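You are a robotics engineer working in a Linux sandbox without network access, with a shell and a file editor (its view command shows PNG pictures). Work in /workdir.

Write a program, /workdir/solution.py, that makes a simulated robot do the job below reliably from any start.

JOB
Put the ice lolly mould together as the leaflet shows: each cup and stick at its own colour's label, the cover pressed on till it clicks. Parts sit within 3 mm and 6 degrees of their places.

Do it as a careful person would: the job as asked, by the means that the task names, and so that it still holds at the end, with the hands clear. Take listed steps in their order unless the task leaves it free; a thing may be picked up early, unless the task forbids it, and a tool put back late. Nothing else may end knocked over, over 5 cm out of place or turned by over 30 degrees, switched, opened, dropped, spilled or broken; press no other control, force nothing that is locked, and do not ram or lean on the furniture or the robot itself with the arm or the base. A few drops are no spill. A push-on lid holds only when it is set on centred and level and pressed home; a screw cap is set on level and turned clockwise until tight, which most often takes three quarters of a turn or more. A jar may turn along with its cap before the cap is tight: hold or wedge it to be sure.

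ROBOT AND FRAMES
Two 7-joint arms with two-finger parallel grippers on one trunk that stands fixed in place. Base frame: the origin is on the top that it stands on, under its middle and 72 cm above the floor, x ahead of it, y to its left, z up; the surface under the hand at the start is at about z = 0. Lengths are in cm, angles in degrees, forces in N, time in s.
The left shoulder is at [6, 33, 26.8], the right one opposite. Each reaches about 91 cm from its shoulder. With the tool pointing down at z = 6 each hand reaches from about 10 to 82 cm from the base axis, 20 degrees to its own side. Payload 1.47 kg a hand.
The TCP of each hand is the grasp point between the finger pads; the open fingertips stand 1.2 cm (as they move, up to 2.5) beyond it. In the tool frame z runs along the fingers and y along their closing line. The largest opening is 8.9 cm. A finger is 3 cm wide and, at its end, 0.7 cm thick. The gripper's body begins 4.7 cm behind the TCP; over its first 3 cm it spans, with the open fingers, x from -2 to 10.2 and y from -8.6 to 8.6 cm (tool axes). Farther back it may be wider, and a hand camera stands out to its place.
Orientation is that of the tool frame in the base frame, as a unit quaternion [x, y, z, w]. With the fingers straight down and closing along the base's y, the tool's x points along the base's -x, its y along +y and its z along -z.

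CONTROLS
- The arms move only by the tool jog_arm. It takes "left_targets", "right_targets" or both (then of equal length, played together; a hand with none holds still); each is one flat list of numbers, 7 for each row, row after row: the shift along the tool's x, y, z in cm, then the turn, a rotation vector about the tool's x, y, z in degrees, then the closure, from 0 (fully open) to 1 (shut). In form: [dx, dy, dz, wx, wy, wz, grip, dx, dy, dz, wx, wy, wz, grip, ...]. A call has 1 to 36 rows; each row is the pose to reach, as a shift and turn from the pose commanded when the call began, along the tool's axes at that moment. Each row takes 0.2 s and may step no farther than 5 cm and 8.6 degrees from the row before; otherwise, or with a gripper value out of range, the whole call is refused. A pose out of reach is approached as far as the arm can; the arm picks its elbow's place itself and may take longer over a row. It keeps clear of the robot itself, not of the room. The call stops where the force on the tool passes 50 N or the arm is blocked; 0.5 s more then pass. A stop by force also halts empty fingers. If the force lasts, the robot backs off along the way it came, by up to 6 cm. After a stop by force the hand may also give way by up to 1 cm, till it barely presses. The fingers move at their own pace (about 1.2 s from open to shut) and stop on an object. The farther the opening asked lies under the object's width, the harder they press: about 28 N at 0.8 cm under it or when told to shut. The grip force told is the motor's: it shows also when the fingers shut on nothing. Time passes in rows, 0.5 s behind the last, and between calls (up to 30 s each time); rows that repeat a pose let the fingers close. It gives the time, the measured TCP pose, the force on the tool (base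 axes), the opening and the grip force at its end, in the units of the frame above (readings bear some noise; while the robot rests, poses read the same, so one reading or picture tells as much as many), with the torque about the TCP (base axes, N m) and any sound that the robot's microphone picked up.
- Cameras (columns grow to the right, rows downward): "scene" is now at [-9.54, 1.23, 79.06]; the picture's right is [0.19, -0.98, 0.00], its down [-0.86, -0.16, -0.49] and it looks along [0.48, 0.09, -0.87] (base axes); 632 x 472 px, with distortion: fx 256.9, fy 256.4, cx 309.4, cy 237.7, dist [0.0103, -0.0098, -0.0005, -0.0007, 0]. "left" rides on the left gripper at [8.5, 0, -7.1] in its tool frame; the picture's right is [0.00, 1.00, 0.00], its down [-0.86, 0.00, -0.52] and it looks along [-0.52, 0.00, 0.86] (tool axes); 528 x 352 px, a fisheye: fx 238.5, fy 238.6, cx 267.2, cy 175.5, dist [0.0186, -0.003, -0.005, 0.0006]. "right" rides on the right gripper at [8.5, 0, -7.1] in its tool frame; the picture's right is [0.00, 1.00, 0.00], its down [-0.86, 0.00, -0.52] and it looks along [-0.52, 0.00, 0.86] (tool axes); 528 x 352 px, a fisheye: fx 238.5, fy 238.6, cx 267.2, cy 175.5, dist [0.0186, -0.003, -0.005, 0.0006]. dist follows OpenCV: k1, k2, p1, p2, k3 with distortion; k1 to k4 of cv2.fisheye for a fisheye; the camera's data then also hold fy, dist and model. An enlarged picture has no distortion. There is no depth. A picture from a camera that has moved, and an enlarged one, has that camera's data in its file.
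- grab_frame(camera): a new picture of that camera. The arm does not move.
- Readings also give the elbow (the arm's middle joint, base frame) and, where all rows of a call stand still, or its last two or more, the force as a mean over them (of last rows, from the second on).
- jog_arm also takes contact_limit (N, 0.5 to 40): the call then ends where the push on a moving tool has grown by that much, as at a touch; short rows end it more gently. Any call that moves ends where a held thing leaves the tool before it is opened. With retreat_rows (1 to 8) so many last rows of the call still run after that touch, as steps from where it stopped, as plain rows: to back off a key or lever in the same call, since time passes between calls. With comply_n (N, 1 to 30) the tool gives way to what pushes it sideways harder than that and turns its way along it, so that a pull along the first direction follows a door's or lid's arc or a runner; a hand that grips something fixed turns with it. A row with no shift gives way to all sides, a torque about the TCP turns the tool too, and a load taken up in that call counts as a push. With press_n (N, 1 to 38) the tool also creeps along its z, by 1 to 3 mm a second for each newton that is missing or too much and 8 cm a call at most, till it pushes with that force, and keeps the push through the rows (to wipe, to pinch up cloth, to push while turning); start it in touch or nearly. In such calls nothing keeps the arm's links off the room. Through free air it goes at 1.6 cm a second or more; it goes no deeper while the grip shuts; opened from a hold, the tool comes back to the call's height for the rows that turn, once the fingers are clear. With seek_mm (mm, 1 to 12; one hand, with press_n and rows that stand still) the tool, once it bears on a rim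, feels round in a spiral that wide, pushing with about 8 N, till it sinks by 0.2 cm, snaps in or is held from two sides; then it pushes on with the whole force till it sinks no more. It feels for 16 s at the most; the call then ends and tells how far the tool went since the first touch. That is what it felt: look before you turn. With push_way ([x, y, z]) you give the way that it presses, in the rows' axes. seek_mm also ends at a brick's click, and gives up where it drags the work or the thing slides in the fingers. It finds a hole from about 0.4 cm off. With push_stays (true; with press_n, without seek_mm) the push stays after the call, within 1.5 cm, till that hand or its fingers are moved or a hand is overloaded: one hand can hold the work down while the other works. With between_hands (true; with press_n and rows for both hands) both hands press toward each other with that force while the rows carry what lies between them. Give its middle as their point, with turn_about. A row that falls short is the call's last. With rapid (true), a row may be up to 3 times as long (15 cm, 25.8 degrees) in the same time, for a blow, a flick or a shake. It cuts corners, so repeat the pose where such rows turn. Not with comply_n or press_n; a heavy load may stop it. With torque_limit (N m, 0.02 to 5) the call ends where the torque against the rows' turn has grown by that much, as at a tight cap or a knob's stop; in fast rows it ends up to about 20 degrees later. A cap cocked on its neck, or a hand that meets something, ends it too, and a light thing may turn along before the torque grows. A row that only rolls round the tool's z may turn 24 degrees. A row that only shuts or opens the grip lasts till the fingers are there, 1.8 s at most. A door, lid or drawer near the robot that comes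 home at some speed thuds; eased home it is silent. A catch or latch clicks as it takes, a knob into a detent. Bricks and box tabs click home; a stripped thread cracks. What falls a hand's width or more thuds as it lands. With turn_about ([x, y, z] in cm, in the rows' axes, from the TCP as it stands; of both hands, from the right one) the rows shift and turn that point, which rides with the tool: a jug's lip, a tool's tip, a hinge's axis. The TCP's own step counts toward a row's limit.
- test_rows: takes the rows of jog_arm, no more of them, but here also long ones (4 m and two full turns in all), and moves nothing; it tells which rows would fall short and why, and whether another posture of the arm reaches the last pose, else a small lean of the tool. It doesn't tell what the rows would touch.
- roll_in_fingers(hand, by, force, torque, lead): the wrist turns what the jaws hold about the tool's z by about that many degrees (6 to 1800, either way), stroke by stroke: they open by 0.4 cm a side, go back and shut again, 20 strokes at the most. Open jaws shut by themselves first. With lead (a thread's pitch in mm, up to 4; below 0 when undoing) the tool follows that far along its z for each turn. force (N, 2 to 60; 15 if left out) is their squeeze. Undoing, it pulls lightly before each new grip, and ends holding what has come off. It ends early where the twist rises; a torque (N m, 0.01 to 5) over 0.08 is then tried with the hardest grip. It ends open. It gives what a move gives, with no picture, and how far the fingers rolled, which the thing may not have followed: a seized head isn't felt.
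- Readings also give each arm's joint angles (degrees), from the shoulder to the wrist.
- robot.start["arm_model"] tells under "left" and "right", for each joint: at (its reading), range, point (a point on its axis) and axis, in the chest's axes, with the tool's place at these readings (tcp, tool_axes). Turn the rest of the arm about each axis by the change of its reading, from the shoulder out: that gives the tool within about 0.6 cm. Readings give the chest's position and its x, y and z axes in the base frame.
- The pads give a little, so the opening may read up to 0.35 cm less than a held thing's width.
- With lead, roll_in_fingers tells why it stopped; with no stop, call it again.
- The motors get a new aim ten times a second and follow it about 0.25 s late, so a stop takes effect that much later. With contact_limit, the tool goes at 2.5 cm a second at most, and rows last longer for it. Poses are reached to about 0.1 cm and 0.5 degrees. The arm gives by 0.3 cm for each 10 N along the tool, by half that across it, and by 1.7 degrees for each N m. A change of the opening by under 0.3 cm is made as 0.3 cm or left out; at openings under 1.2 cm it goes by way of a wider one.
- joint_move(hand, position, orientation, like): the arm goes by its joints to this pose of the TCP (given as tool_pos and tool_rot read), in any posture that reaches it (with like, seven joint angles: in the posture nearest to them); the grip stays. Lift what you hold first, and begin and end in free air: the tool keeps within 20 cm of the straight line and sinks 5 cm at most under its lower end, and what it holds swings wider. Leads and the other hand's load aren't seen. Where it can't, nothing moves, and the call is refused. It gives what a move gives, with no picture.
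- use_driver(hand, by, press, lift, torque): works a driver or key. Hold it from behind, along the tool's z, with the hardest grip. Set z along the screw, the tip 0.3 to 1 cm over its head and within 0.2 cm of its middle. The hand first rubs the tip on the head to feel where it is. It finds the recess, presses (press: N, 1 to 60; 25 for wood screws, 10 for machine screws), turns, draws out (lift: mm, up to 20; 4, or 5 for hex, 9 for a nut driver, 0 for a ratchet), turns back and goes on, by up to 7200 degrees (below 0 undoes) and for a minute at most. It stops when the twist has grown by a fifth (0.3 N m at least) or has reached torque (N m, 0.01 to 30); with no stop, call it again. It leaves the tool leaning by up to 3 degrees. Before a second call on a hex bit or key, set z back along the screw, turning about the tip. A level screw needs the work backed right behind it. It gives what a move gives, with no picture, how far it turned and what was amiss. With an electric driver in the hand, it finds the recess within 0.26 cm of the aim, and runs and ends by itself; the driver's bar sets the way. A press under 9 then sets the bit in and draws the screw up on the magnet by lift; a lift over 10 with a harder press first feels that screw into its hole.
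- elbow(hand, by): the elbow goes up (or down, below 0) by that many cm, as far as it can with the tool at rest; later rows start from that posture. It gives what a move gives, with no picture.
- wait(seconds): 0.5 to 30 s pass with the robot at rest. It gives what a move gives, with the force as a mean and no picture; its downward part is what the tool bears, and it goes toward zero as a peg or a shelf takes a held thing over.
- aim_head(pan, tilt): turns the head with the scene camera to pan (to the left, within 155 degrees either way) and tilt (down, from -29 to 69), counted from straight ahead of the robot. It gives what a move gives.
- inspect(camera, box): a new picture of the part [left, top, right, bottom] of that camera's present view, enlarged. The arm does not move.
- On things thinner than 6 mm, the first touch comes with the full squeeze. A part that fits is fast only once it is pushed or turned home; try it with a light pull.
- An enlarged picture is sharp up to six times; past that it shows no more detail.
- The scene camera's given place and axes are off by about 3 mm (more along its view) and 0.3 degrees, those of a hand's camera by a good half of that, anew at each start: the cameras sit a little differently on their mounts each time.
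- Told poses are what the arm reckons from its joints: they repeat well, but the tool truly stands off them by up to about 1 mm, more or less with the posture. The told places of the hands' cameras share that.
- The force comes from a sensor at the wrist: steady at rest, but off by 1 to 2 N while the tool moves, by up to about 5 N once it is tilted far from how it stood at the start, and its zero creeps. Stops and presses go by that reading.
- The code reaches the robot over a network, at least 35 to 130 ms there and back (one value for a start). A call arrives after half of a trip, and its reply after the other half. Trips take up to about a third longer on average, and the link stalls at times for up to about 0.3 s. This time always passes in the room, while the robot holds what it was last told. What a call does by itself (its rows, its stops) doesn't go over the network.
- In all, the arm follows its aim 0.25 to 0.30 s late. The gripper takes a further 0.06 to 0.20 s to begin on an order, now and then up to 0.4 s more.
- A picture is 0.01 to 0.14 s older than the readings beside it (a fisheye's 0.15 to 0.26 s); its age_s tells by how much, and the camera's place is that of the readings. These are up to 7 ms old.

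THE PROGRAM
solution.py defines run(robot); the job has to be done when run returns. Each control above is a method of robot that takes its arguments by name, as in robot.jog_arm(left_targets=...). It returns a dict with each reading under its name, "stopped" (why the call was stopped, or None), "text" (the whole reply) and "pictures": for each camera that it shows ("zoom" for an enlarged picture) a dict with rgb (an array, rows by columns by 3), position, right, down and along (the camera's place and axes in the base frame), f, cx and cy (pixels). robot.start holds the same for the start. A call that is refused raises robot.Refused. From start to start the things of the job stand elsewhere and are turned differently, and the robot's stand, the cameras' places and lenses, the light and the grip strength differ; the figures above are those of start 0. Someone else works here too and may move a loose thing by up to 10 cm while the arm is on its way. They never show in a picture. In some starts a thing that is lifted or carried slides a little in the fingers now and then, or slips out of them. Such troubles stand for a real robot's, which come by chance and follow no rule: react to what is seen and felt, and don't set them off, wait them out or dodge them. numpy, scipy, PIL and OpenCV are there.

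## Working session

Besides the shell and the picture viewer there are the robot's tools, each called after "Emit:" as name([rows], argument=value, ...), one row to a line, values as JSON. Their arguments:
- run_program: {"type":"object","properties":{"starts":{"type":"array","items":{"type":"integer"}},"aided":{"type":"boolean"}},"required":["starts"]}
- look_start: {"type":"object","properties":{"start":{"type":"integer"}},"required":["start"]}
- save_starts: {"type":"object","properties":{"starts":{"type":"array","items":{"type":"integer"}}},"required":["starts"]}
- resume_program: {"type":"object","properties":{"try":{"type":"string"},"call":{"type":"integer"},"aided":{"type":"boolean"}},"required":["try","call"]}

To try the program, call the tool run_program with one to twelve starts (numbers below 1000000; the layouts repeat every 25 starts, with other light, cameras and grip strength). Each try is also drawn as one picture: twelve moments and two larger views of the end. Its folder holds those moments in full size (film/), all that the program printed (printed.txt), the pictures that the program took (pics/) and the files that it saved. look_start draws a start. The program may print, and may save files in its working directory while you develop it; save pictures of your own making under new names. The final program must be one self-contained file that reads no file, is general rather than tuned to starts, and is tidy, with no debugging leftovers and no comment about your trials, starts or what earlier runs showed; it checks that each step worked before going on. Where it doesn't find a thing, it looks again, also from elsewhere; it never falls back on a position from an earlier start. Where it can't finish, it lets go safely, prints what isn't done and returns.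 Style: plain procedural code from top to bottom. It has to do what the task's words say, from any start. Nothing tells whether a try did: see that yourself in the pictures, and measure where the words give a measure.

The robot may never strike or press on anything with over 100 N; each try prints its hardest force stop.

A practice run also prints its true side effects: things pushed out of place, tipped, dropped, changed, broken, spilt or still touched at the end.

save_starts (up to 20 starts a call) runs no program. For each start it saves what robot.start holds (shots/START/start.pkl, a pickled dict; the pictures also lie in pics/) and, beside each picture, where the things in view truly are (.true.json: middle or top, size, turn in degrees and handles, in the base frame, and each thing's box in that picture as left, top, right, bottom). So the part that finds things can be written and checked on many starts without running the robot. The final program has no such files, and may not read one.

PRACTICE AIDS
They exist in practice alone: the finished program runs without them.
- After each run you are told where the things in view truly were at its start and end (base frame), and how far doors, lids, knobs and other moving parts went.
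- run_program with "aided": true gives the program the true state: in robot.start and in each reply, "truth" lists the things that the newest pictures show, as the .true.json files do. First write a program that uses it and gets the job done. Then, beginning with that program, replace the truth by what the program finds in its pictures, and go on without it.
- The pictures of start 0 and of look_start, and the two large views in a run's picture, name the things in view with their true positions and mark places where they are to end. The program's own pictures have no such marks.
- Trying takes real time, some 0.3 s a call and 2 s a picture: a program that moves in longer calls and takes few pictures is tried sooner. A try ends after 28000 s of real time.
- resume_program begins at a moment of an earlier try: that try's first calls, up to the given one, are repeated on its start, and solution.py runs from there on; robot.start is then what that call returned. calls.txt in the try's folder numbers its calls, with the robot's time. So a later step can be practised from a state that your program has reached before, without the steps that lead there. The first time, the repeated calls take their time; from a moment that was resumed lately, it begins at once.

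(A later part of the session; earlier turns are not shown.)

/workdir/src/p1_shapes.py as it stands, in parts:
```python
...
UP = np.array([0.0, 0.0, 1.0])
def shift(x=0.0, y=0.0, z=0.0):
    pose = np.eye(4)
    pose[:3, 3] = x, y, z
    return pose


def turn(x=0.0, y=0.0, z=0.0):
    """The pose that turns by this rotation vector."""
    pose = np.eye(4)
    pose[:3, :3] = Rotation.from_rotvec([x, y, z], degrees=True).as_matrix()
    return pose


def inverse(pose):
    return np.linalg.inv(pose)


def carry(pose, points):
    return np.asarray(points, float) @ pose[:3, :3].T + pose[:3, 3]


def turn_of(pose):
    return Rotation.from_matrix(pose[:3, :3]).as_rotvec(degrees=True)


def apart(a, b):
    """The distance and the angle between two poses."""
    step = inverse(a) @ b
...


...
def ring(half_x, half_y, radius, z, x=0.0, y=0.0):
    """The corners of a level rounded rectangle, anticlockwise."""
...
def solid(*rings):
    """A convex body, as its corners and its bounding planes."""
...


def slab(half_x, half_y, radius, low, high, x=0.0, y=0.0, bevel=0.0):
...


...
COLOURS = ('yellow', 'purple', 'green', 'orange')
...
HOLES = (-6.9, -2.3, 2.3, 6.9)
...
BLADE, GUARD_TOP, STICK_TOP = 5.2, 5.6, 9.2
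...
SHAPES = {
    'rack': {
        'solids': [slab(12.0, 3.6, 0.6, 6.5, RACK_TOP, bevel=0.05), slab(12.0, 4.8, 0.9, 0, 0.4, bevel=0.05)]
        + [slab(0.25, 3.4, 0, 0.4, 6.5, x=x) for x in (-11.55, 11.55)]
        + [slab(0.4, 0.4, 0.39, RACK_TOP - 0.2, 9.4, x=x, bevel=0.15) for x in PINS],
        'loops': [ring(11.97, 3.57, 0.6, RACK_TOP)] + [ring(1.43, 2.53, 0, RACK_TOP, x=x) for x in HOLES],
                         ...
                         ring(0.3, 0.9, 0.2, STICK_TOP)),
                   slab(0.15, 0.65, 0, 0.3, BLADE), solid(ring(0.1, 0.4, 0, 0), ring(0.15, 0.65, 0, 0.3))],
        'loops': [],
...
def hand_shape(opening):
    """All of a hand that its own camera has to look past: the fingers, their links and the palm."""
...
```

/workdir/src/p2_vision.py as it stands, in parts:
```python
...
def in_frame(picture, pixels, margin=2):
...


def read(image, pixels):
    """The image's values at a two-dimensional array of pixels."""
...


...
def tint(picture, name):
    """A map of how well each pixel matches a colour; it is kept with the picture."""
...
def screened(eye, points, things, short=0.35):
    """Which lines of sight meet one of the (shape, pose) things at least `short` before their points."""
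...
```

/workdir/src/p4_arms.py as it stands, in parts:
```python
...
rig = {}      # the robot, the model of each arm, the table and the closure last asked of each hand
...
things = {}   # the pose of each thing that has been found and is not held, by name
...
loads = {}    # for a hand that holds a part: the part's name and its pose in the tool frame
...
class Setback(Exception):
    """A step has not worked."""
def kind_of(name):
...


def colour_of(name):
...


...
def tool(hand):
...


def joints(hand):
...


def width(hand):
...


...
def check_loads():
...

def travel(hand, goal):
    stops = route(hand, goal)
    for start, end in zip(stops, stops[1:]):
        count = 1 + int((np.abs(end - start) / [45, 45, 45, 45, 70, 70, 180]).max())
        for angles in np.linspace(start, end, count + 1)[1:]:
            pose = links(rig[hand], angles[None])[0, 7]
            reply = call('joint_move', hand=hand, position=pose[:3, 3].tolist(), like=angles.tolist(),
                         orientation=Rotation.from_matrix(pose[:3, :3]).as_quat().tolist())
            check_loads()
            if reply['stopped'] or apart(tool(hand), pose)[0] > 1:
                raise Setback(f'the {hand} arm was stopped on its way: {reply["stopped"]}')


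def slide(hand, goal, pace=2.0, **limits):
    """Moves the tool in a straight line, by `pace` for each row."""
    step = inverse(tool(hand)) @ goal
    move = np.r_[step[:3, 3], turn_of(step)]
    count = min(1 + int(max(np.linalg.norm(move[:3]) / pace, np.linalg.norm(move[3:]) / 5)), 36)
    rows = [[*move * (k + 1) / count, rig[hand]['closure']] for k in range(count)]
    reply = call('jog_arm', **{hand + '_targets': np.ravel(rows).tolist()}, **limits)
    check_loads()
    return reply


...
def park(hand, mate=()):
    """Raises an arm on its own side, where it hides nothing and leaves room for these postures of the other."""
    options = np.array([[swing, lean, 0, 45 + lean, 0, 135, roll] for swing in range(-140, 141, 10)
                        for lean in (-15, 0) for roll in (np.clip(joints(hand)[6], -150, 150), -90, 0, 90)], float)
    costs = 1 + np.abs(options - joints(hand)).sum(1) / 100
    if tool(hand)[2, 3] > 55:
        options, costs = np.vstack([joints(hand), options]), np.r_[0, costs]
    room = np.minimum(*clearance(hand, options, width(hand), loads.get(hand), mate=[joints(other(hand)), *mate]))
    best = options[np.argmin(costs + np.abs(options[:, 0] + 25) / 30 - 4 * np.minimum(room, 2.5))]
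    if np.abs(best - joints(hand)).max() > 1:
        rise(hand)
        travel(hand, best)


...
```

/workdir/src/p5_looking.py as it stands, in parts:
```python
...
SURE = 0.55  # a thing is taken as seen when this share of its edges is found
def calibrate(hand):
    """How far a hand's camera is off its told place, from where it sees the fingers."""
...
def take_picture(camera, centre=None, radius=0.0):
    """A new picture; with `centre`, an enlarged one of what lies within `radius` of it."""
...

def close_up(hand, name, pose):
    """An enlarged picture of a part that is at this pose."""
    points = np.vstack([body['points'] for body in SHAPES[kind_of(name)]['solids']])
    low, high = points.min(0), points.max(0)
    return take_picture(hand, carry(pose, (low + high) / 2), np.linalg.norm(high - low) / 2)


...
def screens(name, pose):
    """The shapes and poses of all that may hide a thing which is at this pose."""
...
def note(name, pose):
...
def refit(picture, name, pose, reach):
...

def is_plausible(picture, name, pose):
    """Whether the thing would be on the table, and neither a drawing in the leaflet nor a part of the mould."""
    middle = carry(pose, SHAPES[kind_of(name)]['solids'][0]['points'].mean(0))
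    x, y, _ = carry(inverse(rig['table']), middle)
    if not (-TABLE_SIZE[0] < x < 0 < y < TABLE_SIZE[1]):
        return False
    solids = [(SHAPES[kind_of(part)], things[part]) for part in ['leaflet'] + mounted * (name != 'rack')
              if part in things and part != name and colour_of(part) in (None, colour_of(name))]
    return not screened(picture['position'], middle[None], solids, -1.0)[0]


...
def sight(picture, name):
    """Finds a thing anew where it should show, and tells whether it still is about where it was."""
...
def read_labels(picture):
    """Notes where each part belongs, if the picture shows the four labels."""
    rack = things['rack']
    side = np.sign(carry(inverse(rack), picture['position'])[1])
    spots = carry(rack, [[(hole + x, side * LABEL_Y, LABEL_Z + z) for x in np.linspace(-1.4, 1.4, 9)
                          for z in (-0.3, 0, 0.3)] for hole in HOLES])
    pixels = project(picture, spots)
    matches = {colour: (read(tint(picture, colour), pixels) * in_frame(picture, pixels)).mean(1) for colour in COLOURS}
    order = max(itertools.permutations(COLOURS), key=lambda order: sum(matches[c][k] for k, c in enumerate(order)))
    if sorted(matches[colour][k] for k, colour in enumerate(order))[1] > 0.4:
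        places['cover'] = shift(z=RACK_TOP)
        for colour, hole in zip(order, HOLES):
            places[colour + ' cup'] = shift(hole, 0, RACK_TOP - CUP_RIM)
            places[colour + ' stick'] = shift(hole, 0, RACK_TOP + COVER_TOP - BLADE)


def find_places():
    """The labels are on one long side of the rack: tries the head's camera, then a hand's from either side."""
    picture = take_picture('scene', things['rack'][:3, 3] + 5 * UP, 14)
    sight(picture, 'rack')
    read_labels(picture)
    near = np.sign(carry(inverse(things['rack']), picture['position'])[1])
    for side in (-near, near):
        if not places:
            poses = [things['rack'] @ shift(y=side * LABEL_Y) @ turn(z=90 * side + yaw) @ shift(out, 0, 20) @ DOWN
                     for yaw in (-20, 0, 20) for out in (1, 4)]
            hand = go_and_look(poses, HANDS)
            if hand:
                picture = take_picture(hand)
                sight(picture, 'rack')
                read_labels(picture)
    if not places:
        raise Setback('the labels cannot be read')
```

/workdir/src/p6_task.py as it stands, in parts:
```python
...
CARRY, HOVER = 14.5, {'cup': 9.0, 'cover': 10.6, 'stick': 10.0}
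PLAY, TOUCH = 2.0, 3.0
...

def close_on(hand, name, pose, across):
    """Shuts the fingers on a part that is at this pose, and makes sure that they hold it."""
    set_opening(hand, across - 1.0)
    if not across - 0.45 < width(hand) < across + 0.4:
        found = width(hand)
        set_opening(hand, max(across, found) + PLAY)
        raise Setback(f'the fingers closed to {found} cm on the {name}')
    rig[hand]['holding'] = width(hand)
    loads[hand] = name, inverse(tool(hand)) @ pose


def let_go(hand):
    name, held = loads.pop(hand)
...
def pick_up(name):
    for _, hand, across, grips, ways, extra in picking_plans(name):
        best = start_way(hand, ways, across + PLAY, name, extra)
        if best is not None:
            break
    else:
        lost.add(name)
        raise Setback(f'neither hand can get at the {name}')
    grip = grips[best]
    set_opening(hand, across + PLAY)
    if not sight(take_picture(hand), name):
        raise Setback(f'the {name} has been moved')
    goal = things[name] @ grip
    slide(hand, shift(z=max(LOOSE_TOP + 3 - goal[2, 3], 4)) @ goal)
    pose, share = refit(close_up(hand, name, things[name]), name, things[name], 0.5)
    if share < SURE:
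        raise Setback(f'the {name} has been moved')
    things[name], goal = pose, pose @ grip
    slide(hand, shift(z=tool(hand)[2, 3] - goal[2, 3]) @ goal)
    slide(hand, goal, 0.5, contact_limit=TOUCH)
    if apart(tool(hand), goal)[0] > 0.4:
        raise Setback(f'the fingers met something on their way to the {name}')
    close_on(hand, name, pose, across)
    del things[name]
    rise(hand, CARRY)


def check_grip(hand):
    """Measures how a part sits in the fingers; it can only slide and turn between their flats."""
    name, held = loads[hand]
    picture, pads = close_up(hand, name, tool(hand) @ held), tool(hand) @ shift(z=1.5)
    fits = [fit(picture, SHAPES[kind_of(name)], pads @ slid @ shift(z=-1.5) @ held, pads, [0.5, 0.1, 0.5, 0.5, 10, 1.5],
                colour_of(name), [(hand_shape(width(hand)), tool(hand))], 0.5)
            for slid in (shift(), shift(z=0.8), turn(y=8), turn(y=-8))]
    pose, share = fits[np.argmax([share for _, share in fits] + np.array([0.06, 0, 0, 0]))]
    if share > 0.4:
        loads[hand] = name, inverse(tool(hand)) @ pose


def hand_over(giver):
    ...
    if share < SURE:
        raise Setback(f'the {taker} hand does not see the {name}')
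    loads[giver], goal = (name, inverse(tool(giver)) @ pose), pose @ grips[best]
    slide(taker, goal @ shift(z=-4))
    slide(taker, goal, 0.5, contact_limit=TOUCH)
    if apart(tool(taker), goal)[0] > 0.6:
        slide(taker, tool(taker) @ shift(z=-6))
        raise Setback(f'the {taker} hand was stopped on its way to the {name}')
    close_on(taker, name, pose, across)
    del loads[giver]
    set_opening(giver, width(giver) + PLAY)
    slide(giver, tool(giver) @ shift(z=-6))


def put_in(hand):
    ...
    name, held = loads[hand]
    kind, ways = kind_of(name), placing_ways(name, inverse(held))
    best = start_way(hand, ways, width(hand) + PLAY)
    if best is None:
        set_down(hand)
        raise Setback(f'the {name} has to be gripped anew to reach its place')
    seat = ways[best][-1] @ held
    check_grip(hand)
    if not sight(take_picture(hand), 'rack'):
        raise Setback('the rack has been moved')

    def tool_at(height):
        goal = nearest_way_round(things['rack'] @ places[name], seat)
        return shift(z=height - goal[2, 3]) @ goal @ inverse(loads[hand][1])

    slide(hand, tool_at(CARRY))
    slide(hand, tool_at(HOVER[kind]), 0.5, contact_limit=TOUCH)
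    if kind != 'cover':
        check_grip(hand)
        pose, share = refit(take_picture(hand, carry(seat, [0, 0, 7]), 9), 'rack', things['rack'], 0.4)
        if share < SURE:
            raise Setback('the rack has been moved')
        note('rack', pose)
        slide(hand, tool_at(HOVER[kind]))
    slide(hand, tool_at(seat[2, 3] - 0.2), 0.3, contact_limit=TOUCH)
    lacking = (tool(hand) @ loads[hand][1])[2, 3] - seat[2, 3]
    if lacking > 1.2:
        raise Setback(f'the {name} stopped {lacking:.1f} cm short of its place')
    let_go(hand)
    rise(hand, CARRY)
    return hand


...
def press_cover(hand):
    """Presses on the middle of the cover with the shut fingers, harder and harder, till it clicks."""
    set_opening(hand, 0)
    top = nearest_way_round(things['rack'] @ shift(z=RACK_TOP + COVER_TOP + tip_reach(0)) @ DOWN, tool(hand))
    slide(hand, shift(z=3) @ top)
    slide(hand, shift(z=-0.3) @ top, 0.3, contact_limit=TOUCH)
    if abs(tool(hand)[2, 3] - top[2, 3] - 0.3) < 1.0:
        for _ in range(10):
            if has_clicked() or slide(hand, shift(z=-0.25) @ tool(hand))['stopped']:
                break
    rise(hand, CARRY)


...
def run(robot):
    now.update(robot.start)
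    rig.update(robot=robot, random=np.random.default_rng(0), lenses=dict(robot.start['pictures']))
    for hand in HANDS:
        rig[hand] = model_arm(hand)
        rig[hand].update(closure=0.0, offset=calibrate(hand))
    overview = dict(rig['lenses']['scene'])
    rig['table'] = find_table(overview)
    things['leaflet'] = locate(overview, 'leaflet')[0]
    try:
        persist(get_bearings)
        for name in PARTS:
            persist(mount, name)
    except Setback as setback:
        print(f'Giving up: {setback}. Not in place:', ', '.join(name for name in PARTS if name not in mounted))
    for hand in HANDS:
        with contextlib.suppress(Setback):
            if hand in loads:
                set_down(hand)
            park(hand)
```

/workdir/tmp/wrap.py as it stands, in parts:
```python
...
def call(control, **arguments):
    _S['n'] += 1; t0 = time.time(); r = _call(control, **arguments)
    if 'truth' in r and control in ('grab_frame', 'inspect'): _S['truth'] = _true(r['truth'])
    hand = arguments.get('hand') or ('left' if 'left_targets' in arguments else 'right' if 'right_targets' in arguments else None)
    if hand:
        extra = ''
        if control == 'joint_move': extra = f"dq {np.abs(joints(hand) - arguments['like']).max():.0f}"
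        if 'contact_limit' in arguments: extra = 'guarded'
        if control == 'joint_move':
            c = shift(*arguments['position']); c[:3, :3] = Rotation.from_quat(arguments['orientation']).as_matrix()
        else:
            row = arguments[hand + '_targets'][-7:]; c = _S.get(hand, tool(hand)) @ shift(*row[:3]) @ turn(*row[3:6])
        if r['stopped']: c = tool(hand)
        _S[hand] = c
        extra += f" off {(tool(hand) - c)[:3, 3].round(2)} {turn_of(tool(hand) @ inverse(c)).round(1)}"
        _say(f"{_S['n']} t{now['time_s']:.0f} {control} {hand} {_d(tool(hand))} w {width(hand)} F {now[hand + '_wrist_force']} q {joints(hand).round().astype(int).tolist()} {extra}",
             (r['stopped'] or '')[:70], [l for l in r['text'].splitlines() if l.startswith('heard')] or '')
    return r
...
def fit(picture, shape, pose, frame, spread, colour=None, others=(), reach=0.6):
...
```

View /workdir/tmp/a.png

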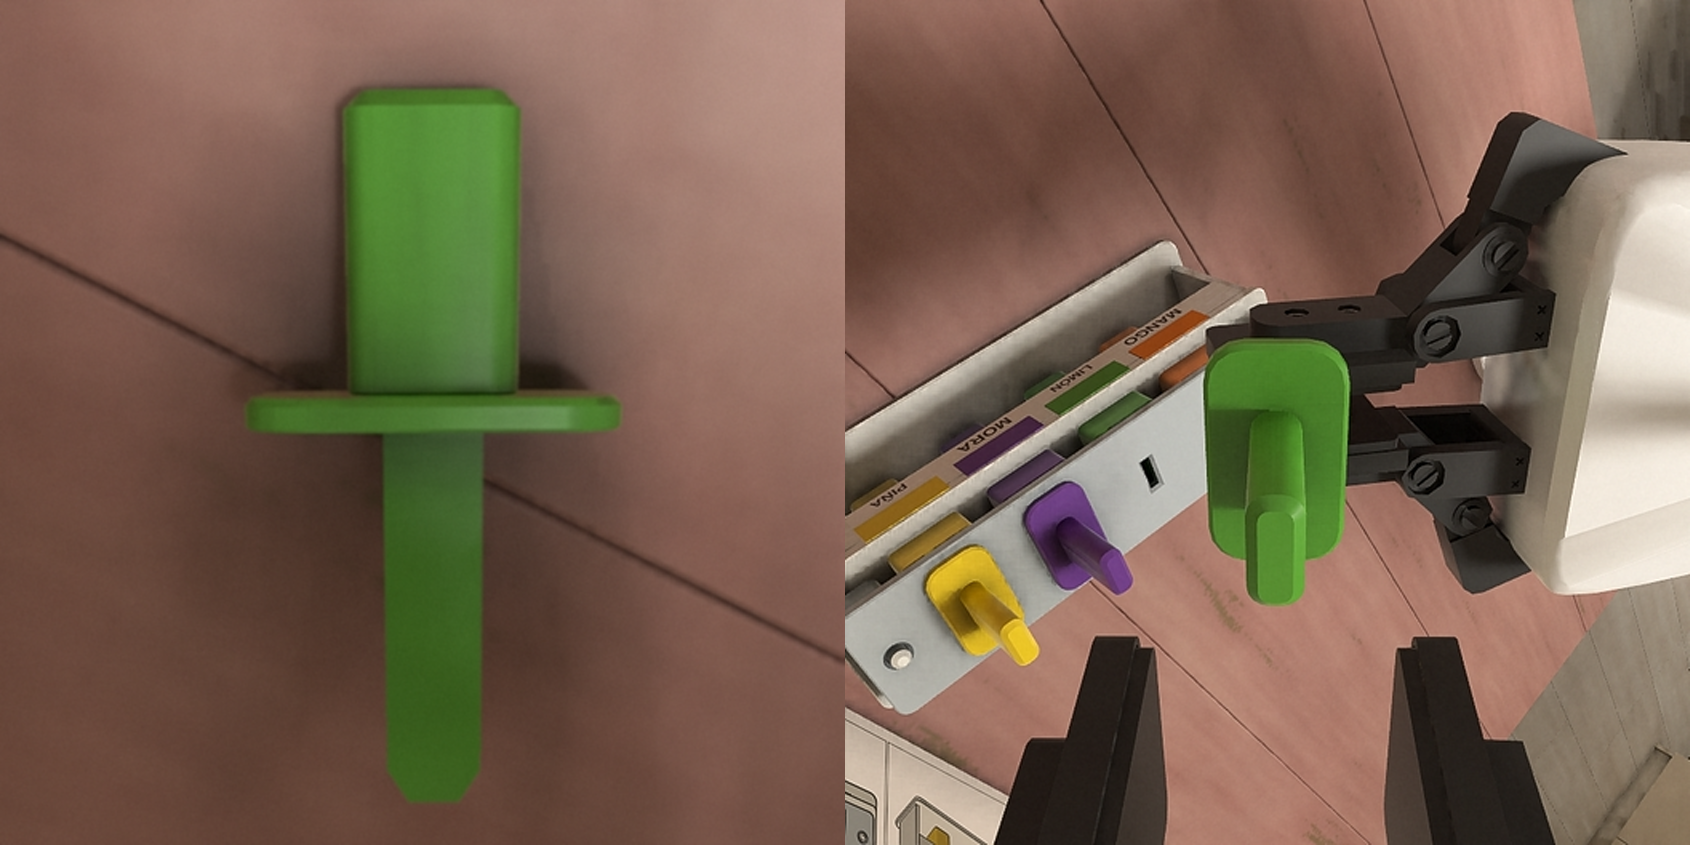

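```bash
cd /workdir && cat > tmp/ed.py <<'EOF'
def sub(f,a,b):
    f={'1':'src/p1_shapes.py','2':'src/p2_vision.py','3':'src/p3_finding.py','4':'src/p4_arms.py','5':'src/p5_looking.py','6':'src/p6_task.py'}.get(f,f)
    s=open('/workdir/'+f).read(); assert s.count(a)==1,(f,a,s.count(a)); open('/workdir/'+f,'w').write(s.replace(a,b))
EOF
python - <<'EOF'
exec(open('/workdir/tmp/ed.py').read())
sub('1',"slab(0.15, 0.65, 0, 0.3, BLADE), solid(ring(0.1, 0.4, 0, 0), ring(0.15, 0.65, 0, 0.3))],","slab(0.15, 0.65, 0, 0.5, BLADE), solid(ring(0.15, 0.35, 0, 0), ring(0.15, 0.65, 0, 0.5))],")
# commanded pose
sub('4','''            reply = call('joint_move', hand=hand, position=pose[:3, 3].tolist(), like=angles.tolist(),
                         orientation=Rotation.from_matrix(pose[:3, :3]).as_quat().tolist())
            check_loads()
''','''            reply = call('joint_move', hand=hand, position=pose[:3, 3].tolist(), like=angles.tolist(),
                         orientation=Rotation.from_matrix(pose[:3, :3]).as_quat().tolist())
            rig[hand]['aim'] = tool(hand) if reply['stopped'] else pose
            check_loads()
''')
sub('4','''    step = inverse(tool(hand)) @ goal
    move = np.r_''','''    step = inverse(rig[hand]['aim']) @ goal
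    move = np.r_''')
sub('4','''**limits)
    check_loads()
    return reply''','''**limits)
    rig[hand]['aim'] = tool(hand) if reply['stopped'] else goal
    check_loads()
    return reply''')
sub('4',"    if np.abs(best - joints(hand)).max() > 1:","    if np.abs(best - joints(hand)).max() > 12:")
sub('6',"rig[hand].update(closure=0.0, offset=calibrate(hand))","rig[hand].update(aim=tool(hand), closure=0.0, offset=calibrate(hand))")
sub('6',"slide(hand, shift(z=-0.25) @ tool(hand))['stopped']","slide(hand, shift(z=-0.25) @ rig[hand]['aim'])['stopped']")
sub('6','''def close_on(hand, name, pose, across):
    """Shuts the fingers on a part that is at this pose, and makes sure that they hold it."""''','''def close_on(hand, name, grip, across):
    """Shuts the fingers on a part, and makes sure that they hold it."""''')
sub('6',"    loads[hand] = name, inverse(tool(hand)) @ pose\n\n\ndef let_go","    loads[hand] = name, inverse(grip)\n\n\ndef let_go")
sub('6',"close_on(hand, name, pose, across)\n    del things","close_on(hand, name, grip, across)\n    del things")
sub('6',"close_on(taker, name, pose, across)","close_on(taker, name, grips[best], across)")
sub('6','''    picture, pads = close_up(hand, name, tool(hand) @ held), tool(hand) @ shift(z=1.5)
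    fits = [fit(picture, SHAPES[kind_of(name)], pads @ slid @ shift(z=-1.5) @ held, pads, [0.5, 0.1, 0.5, 0.5, 10, 1.5],
                colour_of(name), [(hand_shape(width(hand)), tool(hand))], 0.5)
            for slid in (shift(), shift(z=0.8), turn(y=8), turn(y=-8))]
    pose, share = fits[np.argmax([share for _, share in fits] + np.array([0.06, 0, 0, 0]))]
    if share > 0.4:
        loads[hand] = name, inverse(tool(hand)) @ pose
''','''    picture, pads = close_up(hand, name, tool(hand) @ held), tool(hand) @ shift(z=1.5)
    for slid in (0, 1, 2):
        pose, share = fit(picture, SHAPES[kind_of(name)], shift(z=-slid) @ tool(hand) @ held, pads,
                          [0.5, 0.1, 0.5, 0.5, 10, 1.5], colour_of(name), [(hand_shape(width(hand)), tool(hand))], 0.5)
        if share > SURE:
            loads[hand] = name, inverse(tool(hand)) @ pose
            return
''')
sub('6','''    slide(hand, tool_at(CARRY))
    slide(hand, tool_at(HOVER[kind]), 0.5, contact_limit=TOUCH)
    if kind != 'cover':
        check_grip(hand)
        pose, share = refit(take_picture(hand, carry(seat, [0, 0, 7]), 9), 'rack', things['rack'], 0.4)
        if share < SURE:
            raise Setback('the rack has been moved')
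        note('rack', pose)
        slide(hand, tool_at(HOVER[kind]))
''','''    if kind == 'cover':
        measure(close_up(hand, 'rack', things['rack']), 'rack')
    slide(hand, tool_at(CARRY))
    slide(hand, tool_at(HOVER[kind]), 0.5, contact_limit=TOUCH)
    if kind != 'cover':
        measure(take_picture(hand, carry(seat, [0, 0, 7]), 9), 'rack')
        slide(hand, tool_at(HOVER[kind]))
''')
sub('6','''    pose, share = refit(close_up(hand, name, things[name]), name, things[name], 0.5)
    if share < SURE:
        raise Setback(f'the {name} has been moved')
    things[name], goal = pose, pose @ grip
''','''    measure(close_up(hand, name, things[name]), name)
    goal = things[name] @ grip
''')
sub('5','''def is_plausible(''','''def measure(picture, name):
    """Measures exactly where a thing is, in an enlarged picture."""
    pose, share = refit(picture, name, things[name], 0.5)
    if share < SURE:
        raise Setback(f'the {name} has been moved')
    note(name, pose)


def is_plausible(''')
sub('5','''    matches = {colour: (read(tint(picture, colour), pixels) * in_frame(picture, pixels)).mean(1) for colour in COLOURS}
    order = max(itertools.permutations(COLOURS), key=lambda order: sum(matches[c][k] for k, c in enumerate(order)))
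    if sorted(matches[colour][k] for k, colour in enumerate(order))[1] > 0.4:
''','''    hidden = screened(picture['position'], spots.reshape(-1, 3), screens('rack', rack)).reshape(len(HOLES), -1)
    shown = in_frame(picture, pixels) & ~hidden
    matches = {colour: (read(tint(picture, colour), pixels) * shown).mean(1) for colour in COLOURS}
    order = max(itertools.permutations(COLOURS), key=lambda order: sum(matches[c][k] for k, c in enumerate(order)))
    own = sorted(matches[colour][k] for k, colour in enumerate(order))
    if own[1] > 0.2 and sum(own) > 0.8 * np.sum(list(matches.values())):
''')
sub('5','''                picture = take_picture(hand)
                sight(picture, 'rack')
                read_labels(picture)
''','''                sight(take_picture(hand), 'rack')
                read_labels(close_up(hand, 'rack', things['rack']))
''')
sub('5','''    picture = take_picture('scene', things['rack'][:3, 3] + 5 * UP, 14)
''','''    picture = close_up('scene', 'rack', things['rack'])
''')
sub('5','''def close_up(hand, name, pose):
    """An enlarged picture of a part that is at this pose."""''','''def close_up(camera, name, pose):
    """An enlarged picture of a thing that is at this pose."""''')
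sub('5',"    return take_picture(hand, carry(pose, (low + high) / 2)","    return take_picture(camera, carry(pose, (low + high) / 2)")
sub('5',"for yaw in (-20, 0, 20) for out in (1, 4)]","for yaw in (-20, 0, 20) for out in rig['random'].uniform([0, 3], [3, 6])]")
sub('tmp/wrap.py',"""        extra += f" off {(tool(hand) - c)[:3, 3].round(2)} {turn_of(tool(hand) @ inverse(c)).round(1)}"
""","""        if apart(tool(hand), c)[0] > 0.15 or apart(tool(hand), c)[1] > 0.8: extra += f" off {(tool(hand) - c)[:3, 3].round(2)} {turn_of(tool(hand) @ inverse(c)).round(1)}"
""")
EOF
./build.sh tmp/wrap.py; cat src/p3_finding.py
```

```text
1433 solution.py

# ---------------------------------------------------------------- finding things anywhere on the table

# The table's plane is searched on this grid.
CORNER, CELL = np.array([-25.0, -100.0]), 0.25
GRID = np.moveaxis(np.mgrid[:560, :800], 0, -1) * CELL + CORNER


def plan_view(picture, colour, height, stride=1):
    """A colour's map laid over the grid at this height, and where the picture covers the grid."""
    grid = GRID[::stride, ::stride]
    if (height, stride) not in picture:
        picture[height, stride] = project(picture, np.dstack([grid, np.full(grid.shape[:2], height)]))
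    pixels = picture[height, stride]
    return read(tint(picture, colour), pixels), in_frame(picture, pixels)


def find_table(picture):
    """The table's far right corner, where the walls meet, as a pose whose x points through the far wall."""
    redness, covered = plan_view(picture, 'red', 0.0, 2)
    near = covered & (np.linalg.norm(GRID[::2, ::2] - [30, 0], axis=-1) < 40)
    wood = covered & (np.abs(redness - np.percentile(redness[near], 75)) < 0.09)
    wood = cv2.morphologyEx(wood.astype(np.uint8), cv2.MORPH_OPEN, np.ones((7, 7)))
    _, patches, stats, _ = cv2.connectedComponentsWithStats(wood)
    points = GRID[::2, ::2][(patches > 0) & (stats[patches, 4] > 300)]

    def sharpness(yaw):
        along = points @ turn(z=yaw)[:2, :2] + np.random.default_rng(0).uniform(-0.25, 0.25, points.shape)
        return sum(np.square(np.diff(np.histogram(a, np.arange(-200, 200))[0])).sum() for a in along.T)

    yaw = max(np.arange(-90, 0), key=sharpness)
    facing = min(turn(z=yaw), turn(z=yaw + 90), key=lambda pose: np.ptp(points @ pose[:2, 0]))
    points = points @ facing[:2, :2]
    return facing @ shift(points[:, 0].max(), points[:, 1].min())


def straddles(corners, pitch=2.0):
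    """Pairs of points just within and just beyond the edges of a flat face."""
    normal = np.cross(corners[1] - corners[0], corners[2] - corners[1])
    pairs = []
    for a, b in zip(corners, np.roll(corners, -1, 0)):
        outward = np.cross(b - a, normal) / np.linalg.norm(np.cross(b - a, normal))
        count = max(round(np.linalg.norm(b - a) / pitch), 1)
        pairs += [a + (b - a) * (k + 0.5) / count + np.outer([-0.7, 0.7], outward) for k in range(count)]
    return np.array(pairs)


# For each large thing: the colour that sets it off, by how much, and where.
OUTLINES = {
    'leaflet': ('grey', 0.2, straddles(np.array([[-21, -9.5, 0], [21, -9.5, 0], [21, 5.3, 26.5], [-21, 5.3, 26.5]]), 4)),
    'rack': ('grey', 0.25, np.vstack([straddles(ring(12.0, 3.6, 0, RACK_TOP))]
                                     + [straddles(ring(1.43, 2.53, 0, RACK_TOP, x=x))[:, ::-1] for x in HOLES])),
    'cover': ('grey', 0.6, straddles(ring(11.7, 2.8, 0, COVER_TOP))),
    'stand': ('wood', 0.7, straddles(ring(10.5, 2.8, 0, STAND_TOP))),
}


def large_guesses(picture, kind):
    """The likeliest poses of a large thing, from the contrast along its outline."""
    colour, contrast, pairs = OUTLINES[kind]
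    layers = {}
    for z in set(pairs[..., 2].round(1).ravel()):
        values, covered = plan_view(picture, colour, z, 2)
        layers[z] = np.pad(np.where(covered, values / contrast, np.nan), 60, constant_values=np.nan)
    rows, columns = GRID[::2, ::2].shape[:2]
    yaws, scores = np.arange(-180, 0, 3), []
    for yaw in yaws:
        cells = np.round(carry(turn(z=yaw), pairs)[..., :2] / (2 * CELL)).astype(int) + 60
        score = np.zeros((rows // 2, columns // 2), np.float32)
        for cell, heights in zip(cells, pairs[..., 2].round(1)):
            inner, outer = (layers[z][i:i + rows:2, j:j + columns:2] for (i, j), z in zip(cell, heights))
            score += np.fmin(np.fmax(inner - outer, 0), 1)
        scores.append(score / len(pairs))
    scores, guesses = np.array(scores), []
    for _ in range(5):
        k, i, j = np.unravel_index(np.argmax(scores), scores.shape)
        guesses.append((scores[k, i, j], on_table(*GRID[4 * i, 4 * j], yaws[k])))
        scores[:, max(i - 2, 0):i + 3, max(j - 2, 0):j + 3] = 0
    return guesses


def resting(kind, tipped):
    """The pose in which a part that is tipped this way touches the table, with its middle over the origin."""
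    points = carry(tipped, np.vstack([body['points'] for body in SHAPES[kind]['solids']]))
    return shift(*-(points.min(0) + points.max(0))[:2] / 2, -points[:, 2].min()) @ tipped


# How the coloured parts may rest: their kind, their pose, which of their solids show, and the turn that repeats it.
RESTS = [('cup', np.eye(4), slice(None), 180), ('cup', resting('cup', turn(x=180)), slice(None), 180),
         ('cup', resting('cup', turn(y=85.4)), slice(None), 360), ('cup', resting('cup', turn(x=84.1)), slice(None), 360),
         ('stick', shift(z=STAND_TOP - BLADE), slice(0, 2), 180),
         ('stick', resting('stick', turn(y=-104.3)), slice(None), 360)]


def silhouette(picture, bodies, pose, centre, size):
    """A square of the grid round `centre` that shows what these solids hide of the table."""
    eye, canvas = picture['position'], np.zeros((size, size), np.uint8)
    for body in bodies:
        rays = carry(pose, body['points']) - eye
        cells = (eye[:2] + rays[:, :2] * eye[2] / np.maximum(-rays[:, 2:], 1) - centre) / CELL + (size - 1) / 2
        cv2.fillConvexPoly(canvas, cv2.convexHull(np.round(16 * cells[:, ::-1]).astype(np.int32)), 1, shift=4)
    return canvas


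def small_guesses(picture, colour):
    """For each patch of a colour: how well the part that suits it best covers it, its kind and its pose."""
    values, covered = plan_view(picture, colour, 0.0)
    mask = cv2.morphologyEx((covered & (values > 0.4)).astype(np.uint8), cv2.MORPH_CLOSE, np.ones((3, 3)))
    count, patches, stats, centres = cv2.connectedComponentsWithStats(mask)
    eye, guesses = picture['position'], []
    for k in 1 + np.argsort(-stats[1:, 4])[:8]:
        if stats[k, 4] * CELL ** 2 < 7:
            break
        size = int(np.clip(2 * stats[k, 2:4].max(), 60, 240))
        patch = cv2.getRectSubPix((patches == k).astype(np.float32), (size, size), tuple(centres[k]))
        centre, options = CORNER + CELL * centres[k, ::-1], []
        for kind, rest, shown, period in RESTS:
            nearer = 1 - carry(rest, SHAPES[kind]['solids'][0]['points']).mean(0)[2] / eye[2]
            for yaw in range(0, period, 12):
                pose = on_table(*eye[:2] + (centre - eye[:2]) * nearer, yaw) @ rest
                for _ in range(2):
                    drawn = silhouette(picture, SHAPES[kind]['solids'][shown], pose, centre, size)
                    sums = cv2.moments(drawn)
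                    off = np.array([sums['m01'], sums['m10']]) / (sums['m00'] + 1e-6) - (size - 1) / 2
                    pose = shift(*-off * CELL * nearer) @ pose
                options.append((np.minimum(drawn, patch).sum() / np.maximum(drawn, patch).sum(), kind, pose))
        guesses.append(sorted(options, key=lambda option: -option[0]))
    return guesses
```

Emit:
run_program(starts=[3,1,4,2,5,6,7,8], aided=true)

```text
start 3: the program ran to its end; ended at 306 s after 181 calls; force stops 0; side effects: none; picture: runs/012_start3/film.png
truly, at the start (base frame, cm): ice lolly rack middle [45.0, 13.9, 4.7], turned 97.0 degrees; orange lolly cup middle [36.7, 56.6, 3.8], turned 42.0 degrees; orange lolly stick middle [43.6, -17.7, 5.2], turned -106.0 degrees; green lolly cup middle [33.2, 25.5, 3.8], turned 77.0 degrees; green lolly stick middle [46.3, -8.1, 5.2], turned -106.0 degrees; purple lolly cup middle [28.8, 37.9, 3.8], turned -179.0 degrees; purple lolly stick middle [42.2, -22.5, 5.2], turned -106.0 degrees; yellow lolly cup middle [54.6, 42.2, 3.8], turned -30.0 degrees; yellow lolly stick middle [44.9, -12.9, 5.2], turned -106.0 degrees; lolly mould cover middle [30.9, 6.1, 1.0], turned 88.0 degrees; wooden drying stand middle [44.2, -15.3, 2.9], turned -106.0 degrees; leaflet middle [63.9, 14.0, 13.3], turned -89.0 degrees
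truly, at the end (base frame, cm): ice lolly rack middle [45.0, 13.8, 4.7], turned 97.0 degrees; orange lolly cup middle [36.7, 56.6, 3.8], turned 42.0 degrees; orange lolly stick middle [43.6, -17.7, 5.2], turned -106.0 degrees; green lolly cup middle [45.2, 11.4, 4.6], turned 97.0 degrees; green lolly stick middle [46.3, -8.1, 5.2], turned -106.0 degrees; purple lolly cup middle [44.7, 16.0, 4.6], turned 98.0 degrees; purple lolly stick middle [42.2, -22.5, 5.2], turned -106.0 degrees; yellow lolly cup middle [44.1, 20.7, 4.6], turned -83.0 degrees; yellow lolly stick middle [44.9, -12.9, 5.2], turned -106.0 degrees; lolly mould cover middle [30.9, 6.1, 1.0], turned 88.0 degrees
[79] Trying again: the orange cup is not where it was.
[90] Trying again: the orange cup is not where it was.
[101] Trying again: the orange cup is not where it was.
[112] Trying again: the orange cup is not where it was.
[123] Trying again: the orange cup is not where it was.
[134] Trying again: the orange cup is not where it was.
[145] Trying again: the orange cup is not where it was.
[156] Trying again: the orange cup is not where it was.
[167] Trying again: the orange cup is not where it was.
[178] Giving up: the orange cup is not where it was. Not in place: orange cup, cover, yellow stick, purple stick, green stick, orange stick
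[181] mounted 3 pictures 61 real 400 sim 306.1

start 1: the program ran to its end; ended at 360 s after 227 calls; force stops 0; side effects: none; picture: runs/012_start1/film.png
truly, at the start (base frame, cm): ice lolly rack middle [38.1, 9.7, 4.7], turned 87.0 degrees; orange lolly cup middle [35.3, 41.9, 3.8], turned 11.0 degrees; orange lolly stick middle [37.5, -18.1, 5.2], turned -83.0 degrees; green lolly cup middle [43.6, 28.3, 3.8], turned 158.0 degrees; green lolly stick middle [36.2, -8.1, 5.2], turned -83.0 degrees; purple lolly cup middle [26.0, 26.4, 3.8], turned -37.0 degrees; purple lolly stick middle [50.5, -33.7, 1.6], turned 53.0 degrees; yellow lolly cup middle [39.4, 52.9, 3.8], turned -43.0 degrees; yellow lolly stick middle [36.8, -13.1, 5.2], turned -83.0 degrees; lolly mould cover middle [19.7, 9.5, 1.0], turned 110.0 degrees; wooden drying stand middle [37.2, -15.6, 2.9], turned -83.0 degrees; leaflet middle [62.3, 11.4, 13.3], turned -91.0 degrees
truly, at the end (base frame, cm): ice lolly rack middle [38.2, 9.4, 4.7], turned 88.0 degrees; orange lolly cup middle [37.9, 2.5, 4.6], turned -92.0 degrees; orange lolly stick middle [38.0, 2.5, 8.4], turned -93.0 degrees; green lolly cup middle [38.1, 7.0, 4.6], turned 87.0 degrees; green lolly stick middle [38.2, 7.2, 8.4], turned -93.0 degrees; purple lolly cup middle [38.3, 11.6, 4.6], turned -92.0 degrees; purple lolly stick middle [38.4, 11.7, 8.4], turned 87.0 degrees; yellow lolly cup middle [38.5, 16.2, 4.6], turned -92.0 degrees; yellow lolly stick middle [38.5, 16.3, 8.4], turned -93.0 degrees; lolly mould cover middle [38.2, 9.4, 8.0], turned 88.0 degrees
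[227] mounted 9 pictures 61 real 459 sim 360.0

start 4: the program ran to its end; ended at 332 s after 207 calls; force stops 0; side effects: none; picture: runs/012_start4/film.png
truly, at the start (base frame, cm): ice lolly rack middle [37.4, 20.0, 4.7], turned -80.0 degrees; orange lolly cup middle [24.7, 31.9, 3.8], turned 154.0 degrees; orange lolly stick middle [45.9, -14.3, 5.2], turned -90.0 degrees; green lolly cup middle [49.0, 19.3, 3.8], turned -160.0 degrees; green lolly stick middle [45.8, -4.3, 5.2], turned -90.0 degrees; purple lolly cup middle [34.1, 39.0, 3.8], turned 14.0 degrees; purple lolly stick middle [45.9, -19.3, 5.2], turned -90.0 degrees; yellow lolly cup middle [47.8, 37.3, 3.8], turned 91.0 degrees; yellow lolly stick middle [45.9, -9.3, 5.2], turned -90.0 degrees; lolly mould cover middle [15.2, 10.5, 1.0], turned -114.0 degrees; wooden drying stand middle [45.9, -11.8, 2.9], turned -90.0 degrees; leaflet middle [63.9, 15.9, 13.3], turned -89.0 degrees
truly, at the end (base frame, cm): ice lolly rack middle [37.8, 19.8, 4.7], turned -80.0 degrees; orange lolly cup middle [36.6, 26.6, 4.6], turned 100.0 degrees; orange lolly stick middle [36.7, 26.6, 8.4], turned -80.0 degrees; green lolly cup middle [37.4, 22.0, 4.6], turned -80.0 degrees; green lolly stick middle [37.4, 22.0, 8.4], turned -80.0 degrees; purple lolly cup middle [38.2, 17.5, 4.6], turned -80.0 degrees; purple lolly stick middle [38.2, 17.6, 8.4], turned -80.0 degrees; yellow lolly cup middle [39.0, 12.9, 4.6], turned 100.0 degrees; yellow lolly stick middle [38.9, 13.0, 8.4], turned -80.0 degrees; lolly mould cover middle [37.8, 19.8, 8.0], turned -80.0 degrees
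[207] mounted 9 pictures 58 real 431 sim 331.9

start 2: the program ran to its end; ended at 481 s after 306 calls; force stops 0; side effects: none; picture: runs/012_start2/film.png
truly, at the start (base frame, cm): ice lolly rack middle [44.8, 11.4, 4.7], turned -85.0 degrees; orange lolly cup middle [16.3, 24.8, 3.8], turned -80.0 degrees; orange lolly stick middle [44.8, -23.2, 5.2], turned -104.0 degrees; green lolly cup middle [38.4, 28.6, 3.8], turned 98.0 degrees; green lolly stick middle [33.6, -9.3, 1.6], turned 100.0 degrees; purple lolly cup middle [24.3, 25.4, 3.8], turned 32.0 degrees; purple lolly stick middle [43.6, -28.1, 5.2], turned -104.0 degrees; yellow lolly cup middle [54.6, 34.5, 3.8], turned -114.0 degrees; yellow lolly stick middle [46.1, -18.4, 5.2], turned -104.0 degrees; lolly mould cover middle [19.8, 6.7, 1.0], turned -65.0 degrees; leaflet middle [64.4, 5.4, 13.3], turned -90.0 degrees; wooden drying stand middle [45.4, -20.8, 2.9], turned -104.0 degrees
truly, at the end (base frame, cm): ice lolly rack middle [44.9, 11.0, 4.7], turned -85.0 degrees; orange lolly cup middle [44.4, 17.8, 4.6], turned -85.0 degrees; orange lolly stick middle [44.8, -23.2, 5.2], turned -104.0 degrees; green lolly cup middle [44.7, 13.3, 4.6], turned 95.0 degrees; green lolly stick middle [44.8, 13.3, 8.4], turned 94.0 degrees; purple lolly cup middle [45.1, 8.7, 4.6], turned 95.0 degrees; purple lolly stick middle [45.1, 8.7, 8.4], turned -86.0 degrees; yellow lolly cup middle [45.5, 4.2, 4.6], turned -85.0 degrees; yellow lolly stick middle [45.5, 4.1, 8.4], turned -85.0 degrees; lolly mould cover middle [44.9, 11.0, 8.0], turned -85.0 degrees
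[204] Trying again: the orange stick is not where it was.
[215] Trying again: the orange stick is not where it was.
[226] Trying again: the orange stick is not where it was.
[237] Trying again: the orange stick is not where it was.
[248] Trying again: the orange stick is not where it was.
[259] Trying again: the orange stick is not where it was.
[270] Trying again: the orange stick is not where it was.
[281] Trying again: the orange stick is not where it was.
[292] Trying again: the orange stick is not where it was.
[303] Giving up: the orange stick is not where it was. Not in place: orange stick
[306] mounted 8 pictures 90 real 592 sim 481.2

start 5: the program ran to its end; ended at 380 s after 229 calls; force stops 0; side effects: lolly stick purple is still touched; picture: runs/012_start5/film.png
truly, at the start (base frame, cm): ice lolly rack middle [36.0, 12.8, 4.7], turned -97.0 degrees; orange lolly cup middle [22.5, 40.1, 3.8], turned 54.0 degrees; orange lolly stick middle [39.5, -14.5, 5.2], turned -90.0 degrees; green lolly cup middle [47.9, 37.2, 3.8], turned -70.0 degrees; green lolly stick middle [39.5, -4.5, 5.2], turned -90.0 degrees; purple lolly cup middle [47.1, 28.5, 3.8], turned -71.0 degrees; purple lolly stick middle [34.3, -32.1, 1.6], turned 151.0 degrees; yellow lolly cup middle [31.2, 47.1, 3.8], turned 115.0 degrees; yellow lolly stick middle [39.5, -9.5, 5.2], turned -90.0 degrees; lolly mould cover middle [18.7, 16.4, 1.0], turned 97.0 degrees; leaflet middle [64.0, 13.8, 13.3], turned -88.0 degrees; wooden drying stand middle [39.5, -12.0, 2.9], turned -90.0 degrees
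truly, at the end (base frame, cm): ice lolly rack middle [36.0, 12.8, 4.7], turned -97.0 degrees; orange lolly cup middle [36.9, 19.5, 4.6], turned 83.0 degrees; orange lolly stick middle [39.5, -14.5, 5.2], turned -90.0 degrees; green lolly cup middle [36.4, 15.0, 4.6], turned -97.0 degrees; green lolly stick middle [39.5, -4.5, 5.2], turned -90.0 degrees; purple lolly cup middle [35.8, 10.5, 4.6], turned -97.0 degrees; purple lolly stick middle [32.7, 2.5, 27.8], turned 83.0 degrees; yellow lolly cup middle [35.2, 6.0, 4.6], turned -97.0 degrees; yellow lolly stick middle [35.1, 5.9, 8.4], turned -96.0 degrees; lolly mould cover middle [36.0, 12.8, 8.0], turned 83.0 degrees; wooden drying stand middle [39.5, -12.0, 2.9], turned -90.0 degrees; leaflet middle [64.0, 13.8, 13.3], turned -88.0 degrees
[22] Trying again: the yellow cup has slipped out of the fingers.
[138] Trying again: the orange cup has been moved.
[217] Trying again: joint_move was refused: it found no way there; nothing moved.
[229] Trying again: the left arm finds no free way.
[229] Trying again: the left arm finds no free way.
[229] Trying again: the left arm finds no free way.
[229] Trying again: the left arm finds no free way.
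[229] Trying again: the left arm finds no free way.
[229] Trying again: the left arm finds no free way.
[229] Trying again: the left arm finds no free way.
[229] Trying again: the left arm finds no free way.
[229] Giving up: the left arm finds no free way. Not in place: purple stick, green stick, orange stick
[229] mounted 6 pictures 56 real 527 sim 380.4

start 6: the program ran to its end; ended at 401 s after 235 calls; force stops 0; side effects: none; picture: runs/012_start6/film.png
truly, at the start (base frame, cm): ice lolly rack middle [28.4, -8.1, 4.7], turned -137.0 degrees; orange lolly cup middle [42.8, 30.9, 3.8], turned -103.0 degrees; orange lolly stick middle [4.3, -13.7, 5.2], turned -139.0 degrees; green lolly cup middle [42.6, 7.3, 3.8], turned 42.0 degrees; green lolly stick middle [11.9, -7.2, 5.2], turned -139.0 degrees; purple lolly cup middle [36.3, 22.5, 3.8], turned -175.0 degrees; yellow lolly cup middle [47.2, 19.7, 3.8], turned 41.0 degrees; yellow lolly stick middle [8.1, -10.5, 5.2], turned -139.0 degrees; lolly mould cover middle [14.8, 20.6, 1.0], turned 38.0 degrees; leaflet middle [45.7, -15.1, 13.3], turned -136.0 degrees; wooden drying stand middle [6.2, -12.1, 2.9], turned -139.0 degrees
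truly, at the end (base frame, cm): ice lolly rack middle [28.2, -8.3, 4.7], turned -137.0 degrees; orange lolly cup middle [33.2, -3.7, 4.6], turned -137.0 degrees; orange lolly stick middle [4.3, -13.7, 5.2], turned -139.0 degrees; green lolly cup middle [29.9, -6.8, 4.6], turned 43.0 degrees; green lolly stick middle [11.9, -7.2, 5.2], turned -139.0 degrees; purple lolly cup middle [26.5, -9.8, 4.6], turned -137.0 degrees; purple lolly stick middle [0.5, -17.0, 5.2], turned -139.0 degrees; yellow lolly cup middle [23.1, -13.0, 4.6], turned -137.0 degrees; yellow lolly stick middle [8.1, -10.5, 5.2], turned -139.0 degrees; lolly mould cover middle [14.8, 20.6, 1.0], turned 38.0 degrees
[21] Trying again: the yellow cup has slipped out of the fingers.
[39] Trying again: the yellow cup has slipped out of the fingers.
[157] Trying again: the fingers met something on their way to the cover.
[165] Trying again: the fingers met something on their way to the cover.
[173] Trying again: the fingers met something on their way to the cover.
[181] Trying again: the fingers met something on their way to the cover.
[189] Trying again: the fingers met something on their way to the cover.
[197] Trying again: the fingers met something on their way to the cover.
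[205] Trying again: the fingers met something on their way to the cover.
[213] Trying again: the fingers met something on their way to the cover.
[221] Trying again: the fingers met something on their way to the cover.
[229] Giving up: the fingers met something on their way to the cover. Not in place: cover, yellow stick, purple stick, green stick, orange stick
[235] mounted 4 pictures 59 real 465 sim 401.0

start 7: the program ran to its end; ended at 297 s after 192 calls; force stops 0; side effects: lolly stick purple is still touched; picture: runs/012_start7/film.png
truly, at the start (base frame, cm): ice lolly rack middle [36.5, 16.3, 4.7], turned 89.0 degrees; orange lolly cup middle [42.1, 43.1, 3.8], turned -72.0 degrees; orange lolly stick middle [39.5, -13.0, 5.2], turned -59.0 degrees; green lolly cup middle [46.4, 27.7, 3.8], turned 163.0 degrees; green lolly stick middle [34.4, -4.4, 5.2], turned -59.0 degrees; purple lolly cup middle [32.9, 34.7, 3.8], turned -25.0 degrees; purple lolly stick middle [33.0, -29.8, 1.6], turned 68.0 degrees; yellow lolly cup middle [42.5, 51.5, 3.8], turned 133.0 degrees; yellow lolly stick middle [36.9, -8.7, 5.2], turned -59.0 degrees; lolly mould cover middle [17.8, 16.9, 1.0], turned 80.0 degrees; wooden drying stand middle [38.2, -10.9, 2.9], turned -59.0 degrees; leaflet middle [61.9, 18.6, 13.3], turned -90.0 degrees
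truly, at the end (base frame, cm): ice lolly rack middle [36.7, 16.0, 4.7], turned 89.0 degrees; orange lolly cup middle [36.5, 9.1, 4.6], turned -91.0 degrees; orange lolly stick middle [39.5, -12.9, 5.2], turned -59.0 degrees; green lolly cup middle [36.6, 13.7, 4.6], turned 89.0 degrees; green lolly stick middle [34.3, -4.3, 5.2], turned -59.0 degrees; purple lolly cup middle [36.7, 18.2, 4.6], turned -91.0 degrees; purple lolly stick middle [38.3, 3.6, 29.5], turned 71.0 degrees; yellow lolly cup middle [36.8, 22.8, 4.6], turned 89.0 degrees; yellow lolly stick middle [36.7, 22.9, 8.4], turned -91.0 degrees; lolly mould cover middle [36.7, 16.0, 8.0], turned 89.0 degrees; wooden drying stand middle [38.2, -10.8, 2.9], turned -59.0 degrees; leaflet middle [61.9, 18.6, 13.3], turned -90.0 degrees
[104] Trying again: the cover has slipped out of the fingers.
[178] Trying again: joint_move was refused: it found no way there; nothing moved.
[182] Trying again: joint_move was refused: it found no way there; nothing moved.
[183] Trying again: joint_move was refused: it found no way there; nothing moved.
[192] Trying again: the left arm finds no free way.
[192] Trying again: the left arm finds no free way.
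[192] Trying again: the left arm finds no free way.
[192] Trying again: the left arm finds no free way.
[192] Trying again: the left arm finds no free way.
[192] Trying again: the left arm finds no free way.
[192] Giving up: the left arm finds no free way. Not in place: purple stick, green stick, orange stick
[192] mounted 6 pictures 50 real 439 sim 296.7

start 8: the program ran to its end; ended at 293 s after 194 calls; force stops 0; side effects: none; picture: runs/012_start8/film.png
truly, at the start (base frame, cm): ice lolly rack middle [39.5, 17.0, 4.7], turned -90.0 degrees; orange lolly cup middle [27.2, 44.8, 3.8], turned 24.0 degrees; orange lolly stick middle [43.8, -16.8, 5.2], turned -84.0 degrees; green lolly cup middle [49.0, 28.9, 3.8], turned 141.0 degrees; green lolly stick middle [38.4, 1.4, 1.6], turned 0.0 degrees; purple lolly cup middle [38.0, 37.6, 3.8], turned -105.0 degrees; purple lolly stick middle [44.3, -21.7, 5.2], turned -84.0 degrees; yellow lolly cup middle [35.9, 47.6, 3.8], turned 79.0 degrees; yellow lolly stick middle [43.3, -11.8, 5.2], turned -84.0 degrees; lolly mould cover middle [21.5, 24.2, 1.0], turned 85.0 degrees; wooden drying stand middle [43.5, -14.3, 2.9], turned -84.0 degrees; leaflet middle [64.3, 17.7, 13.3], turned -88.0 degrees
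truly, at the end (base frame, cm): ice lolly rack middle [39.8, 16.7, 4.7], turned -90.0 degrees; orange lolly cup middle [39.9, 23.6, 4.6], turned -90.0 degrees; orange lolly stick middle [43.8, -16.8, 5.2], turned -84.0 degrees; green lolly cup middle [39.9, 19.0, 4.6], turned 90.0 degrees; green lolly stick middle [38.4, 1.4, 1.6], turned 0.0 degrees; purple lolly cup middle [39.8, 14.4, 4.6], turned -90.0 degrees; purple lolly stick middle [39.9, 14.4, 8.4], turned -90.0 degrees; yellow lolly cup middle [39.9, 9.8, 4.6], turned 90.0 degrees; yellow lolly stick middle [39.9, 9.9, 8.4], turned -90.0 degrees; lolly mould cover middle [39.8, 16.7, 8.0], turned 90.0 degrees
[164] Trying again: neither hand can get at the green stick.
[170] Trying again: neither hand can get at the green stick.
[173] Trying again: neither hand can get at the green stick.
[176] Trying again: neither hand can get at the green stick.
[179] Trying again: neither hand can get at the green stick.
[182] Trying again: neither hand can get at the green stick.
[185] Trying again: neither hand can get at the green stick.
[188] Trying again: neither hand can get at the green stick.
[191] Trying again: neither hand can get at the green stick.
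[194] Giving up: neither hand can get at the green stick. Not in place: green stick, orange stick
[194] mounted 7 pictures 73 real 431 sim 257.4
```

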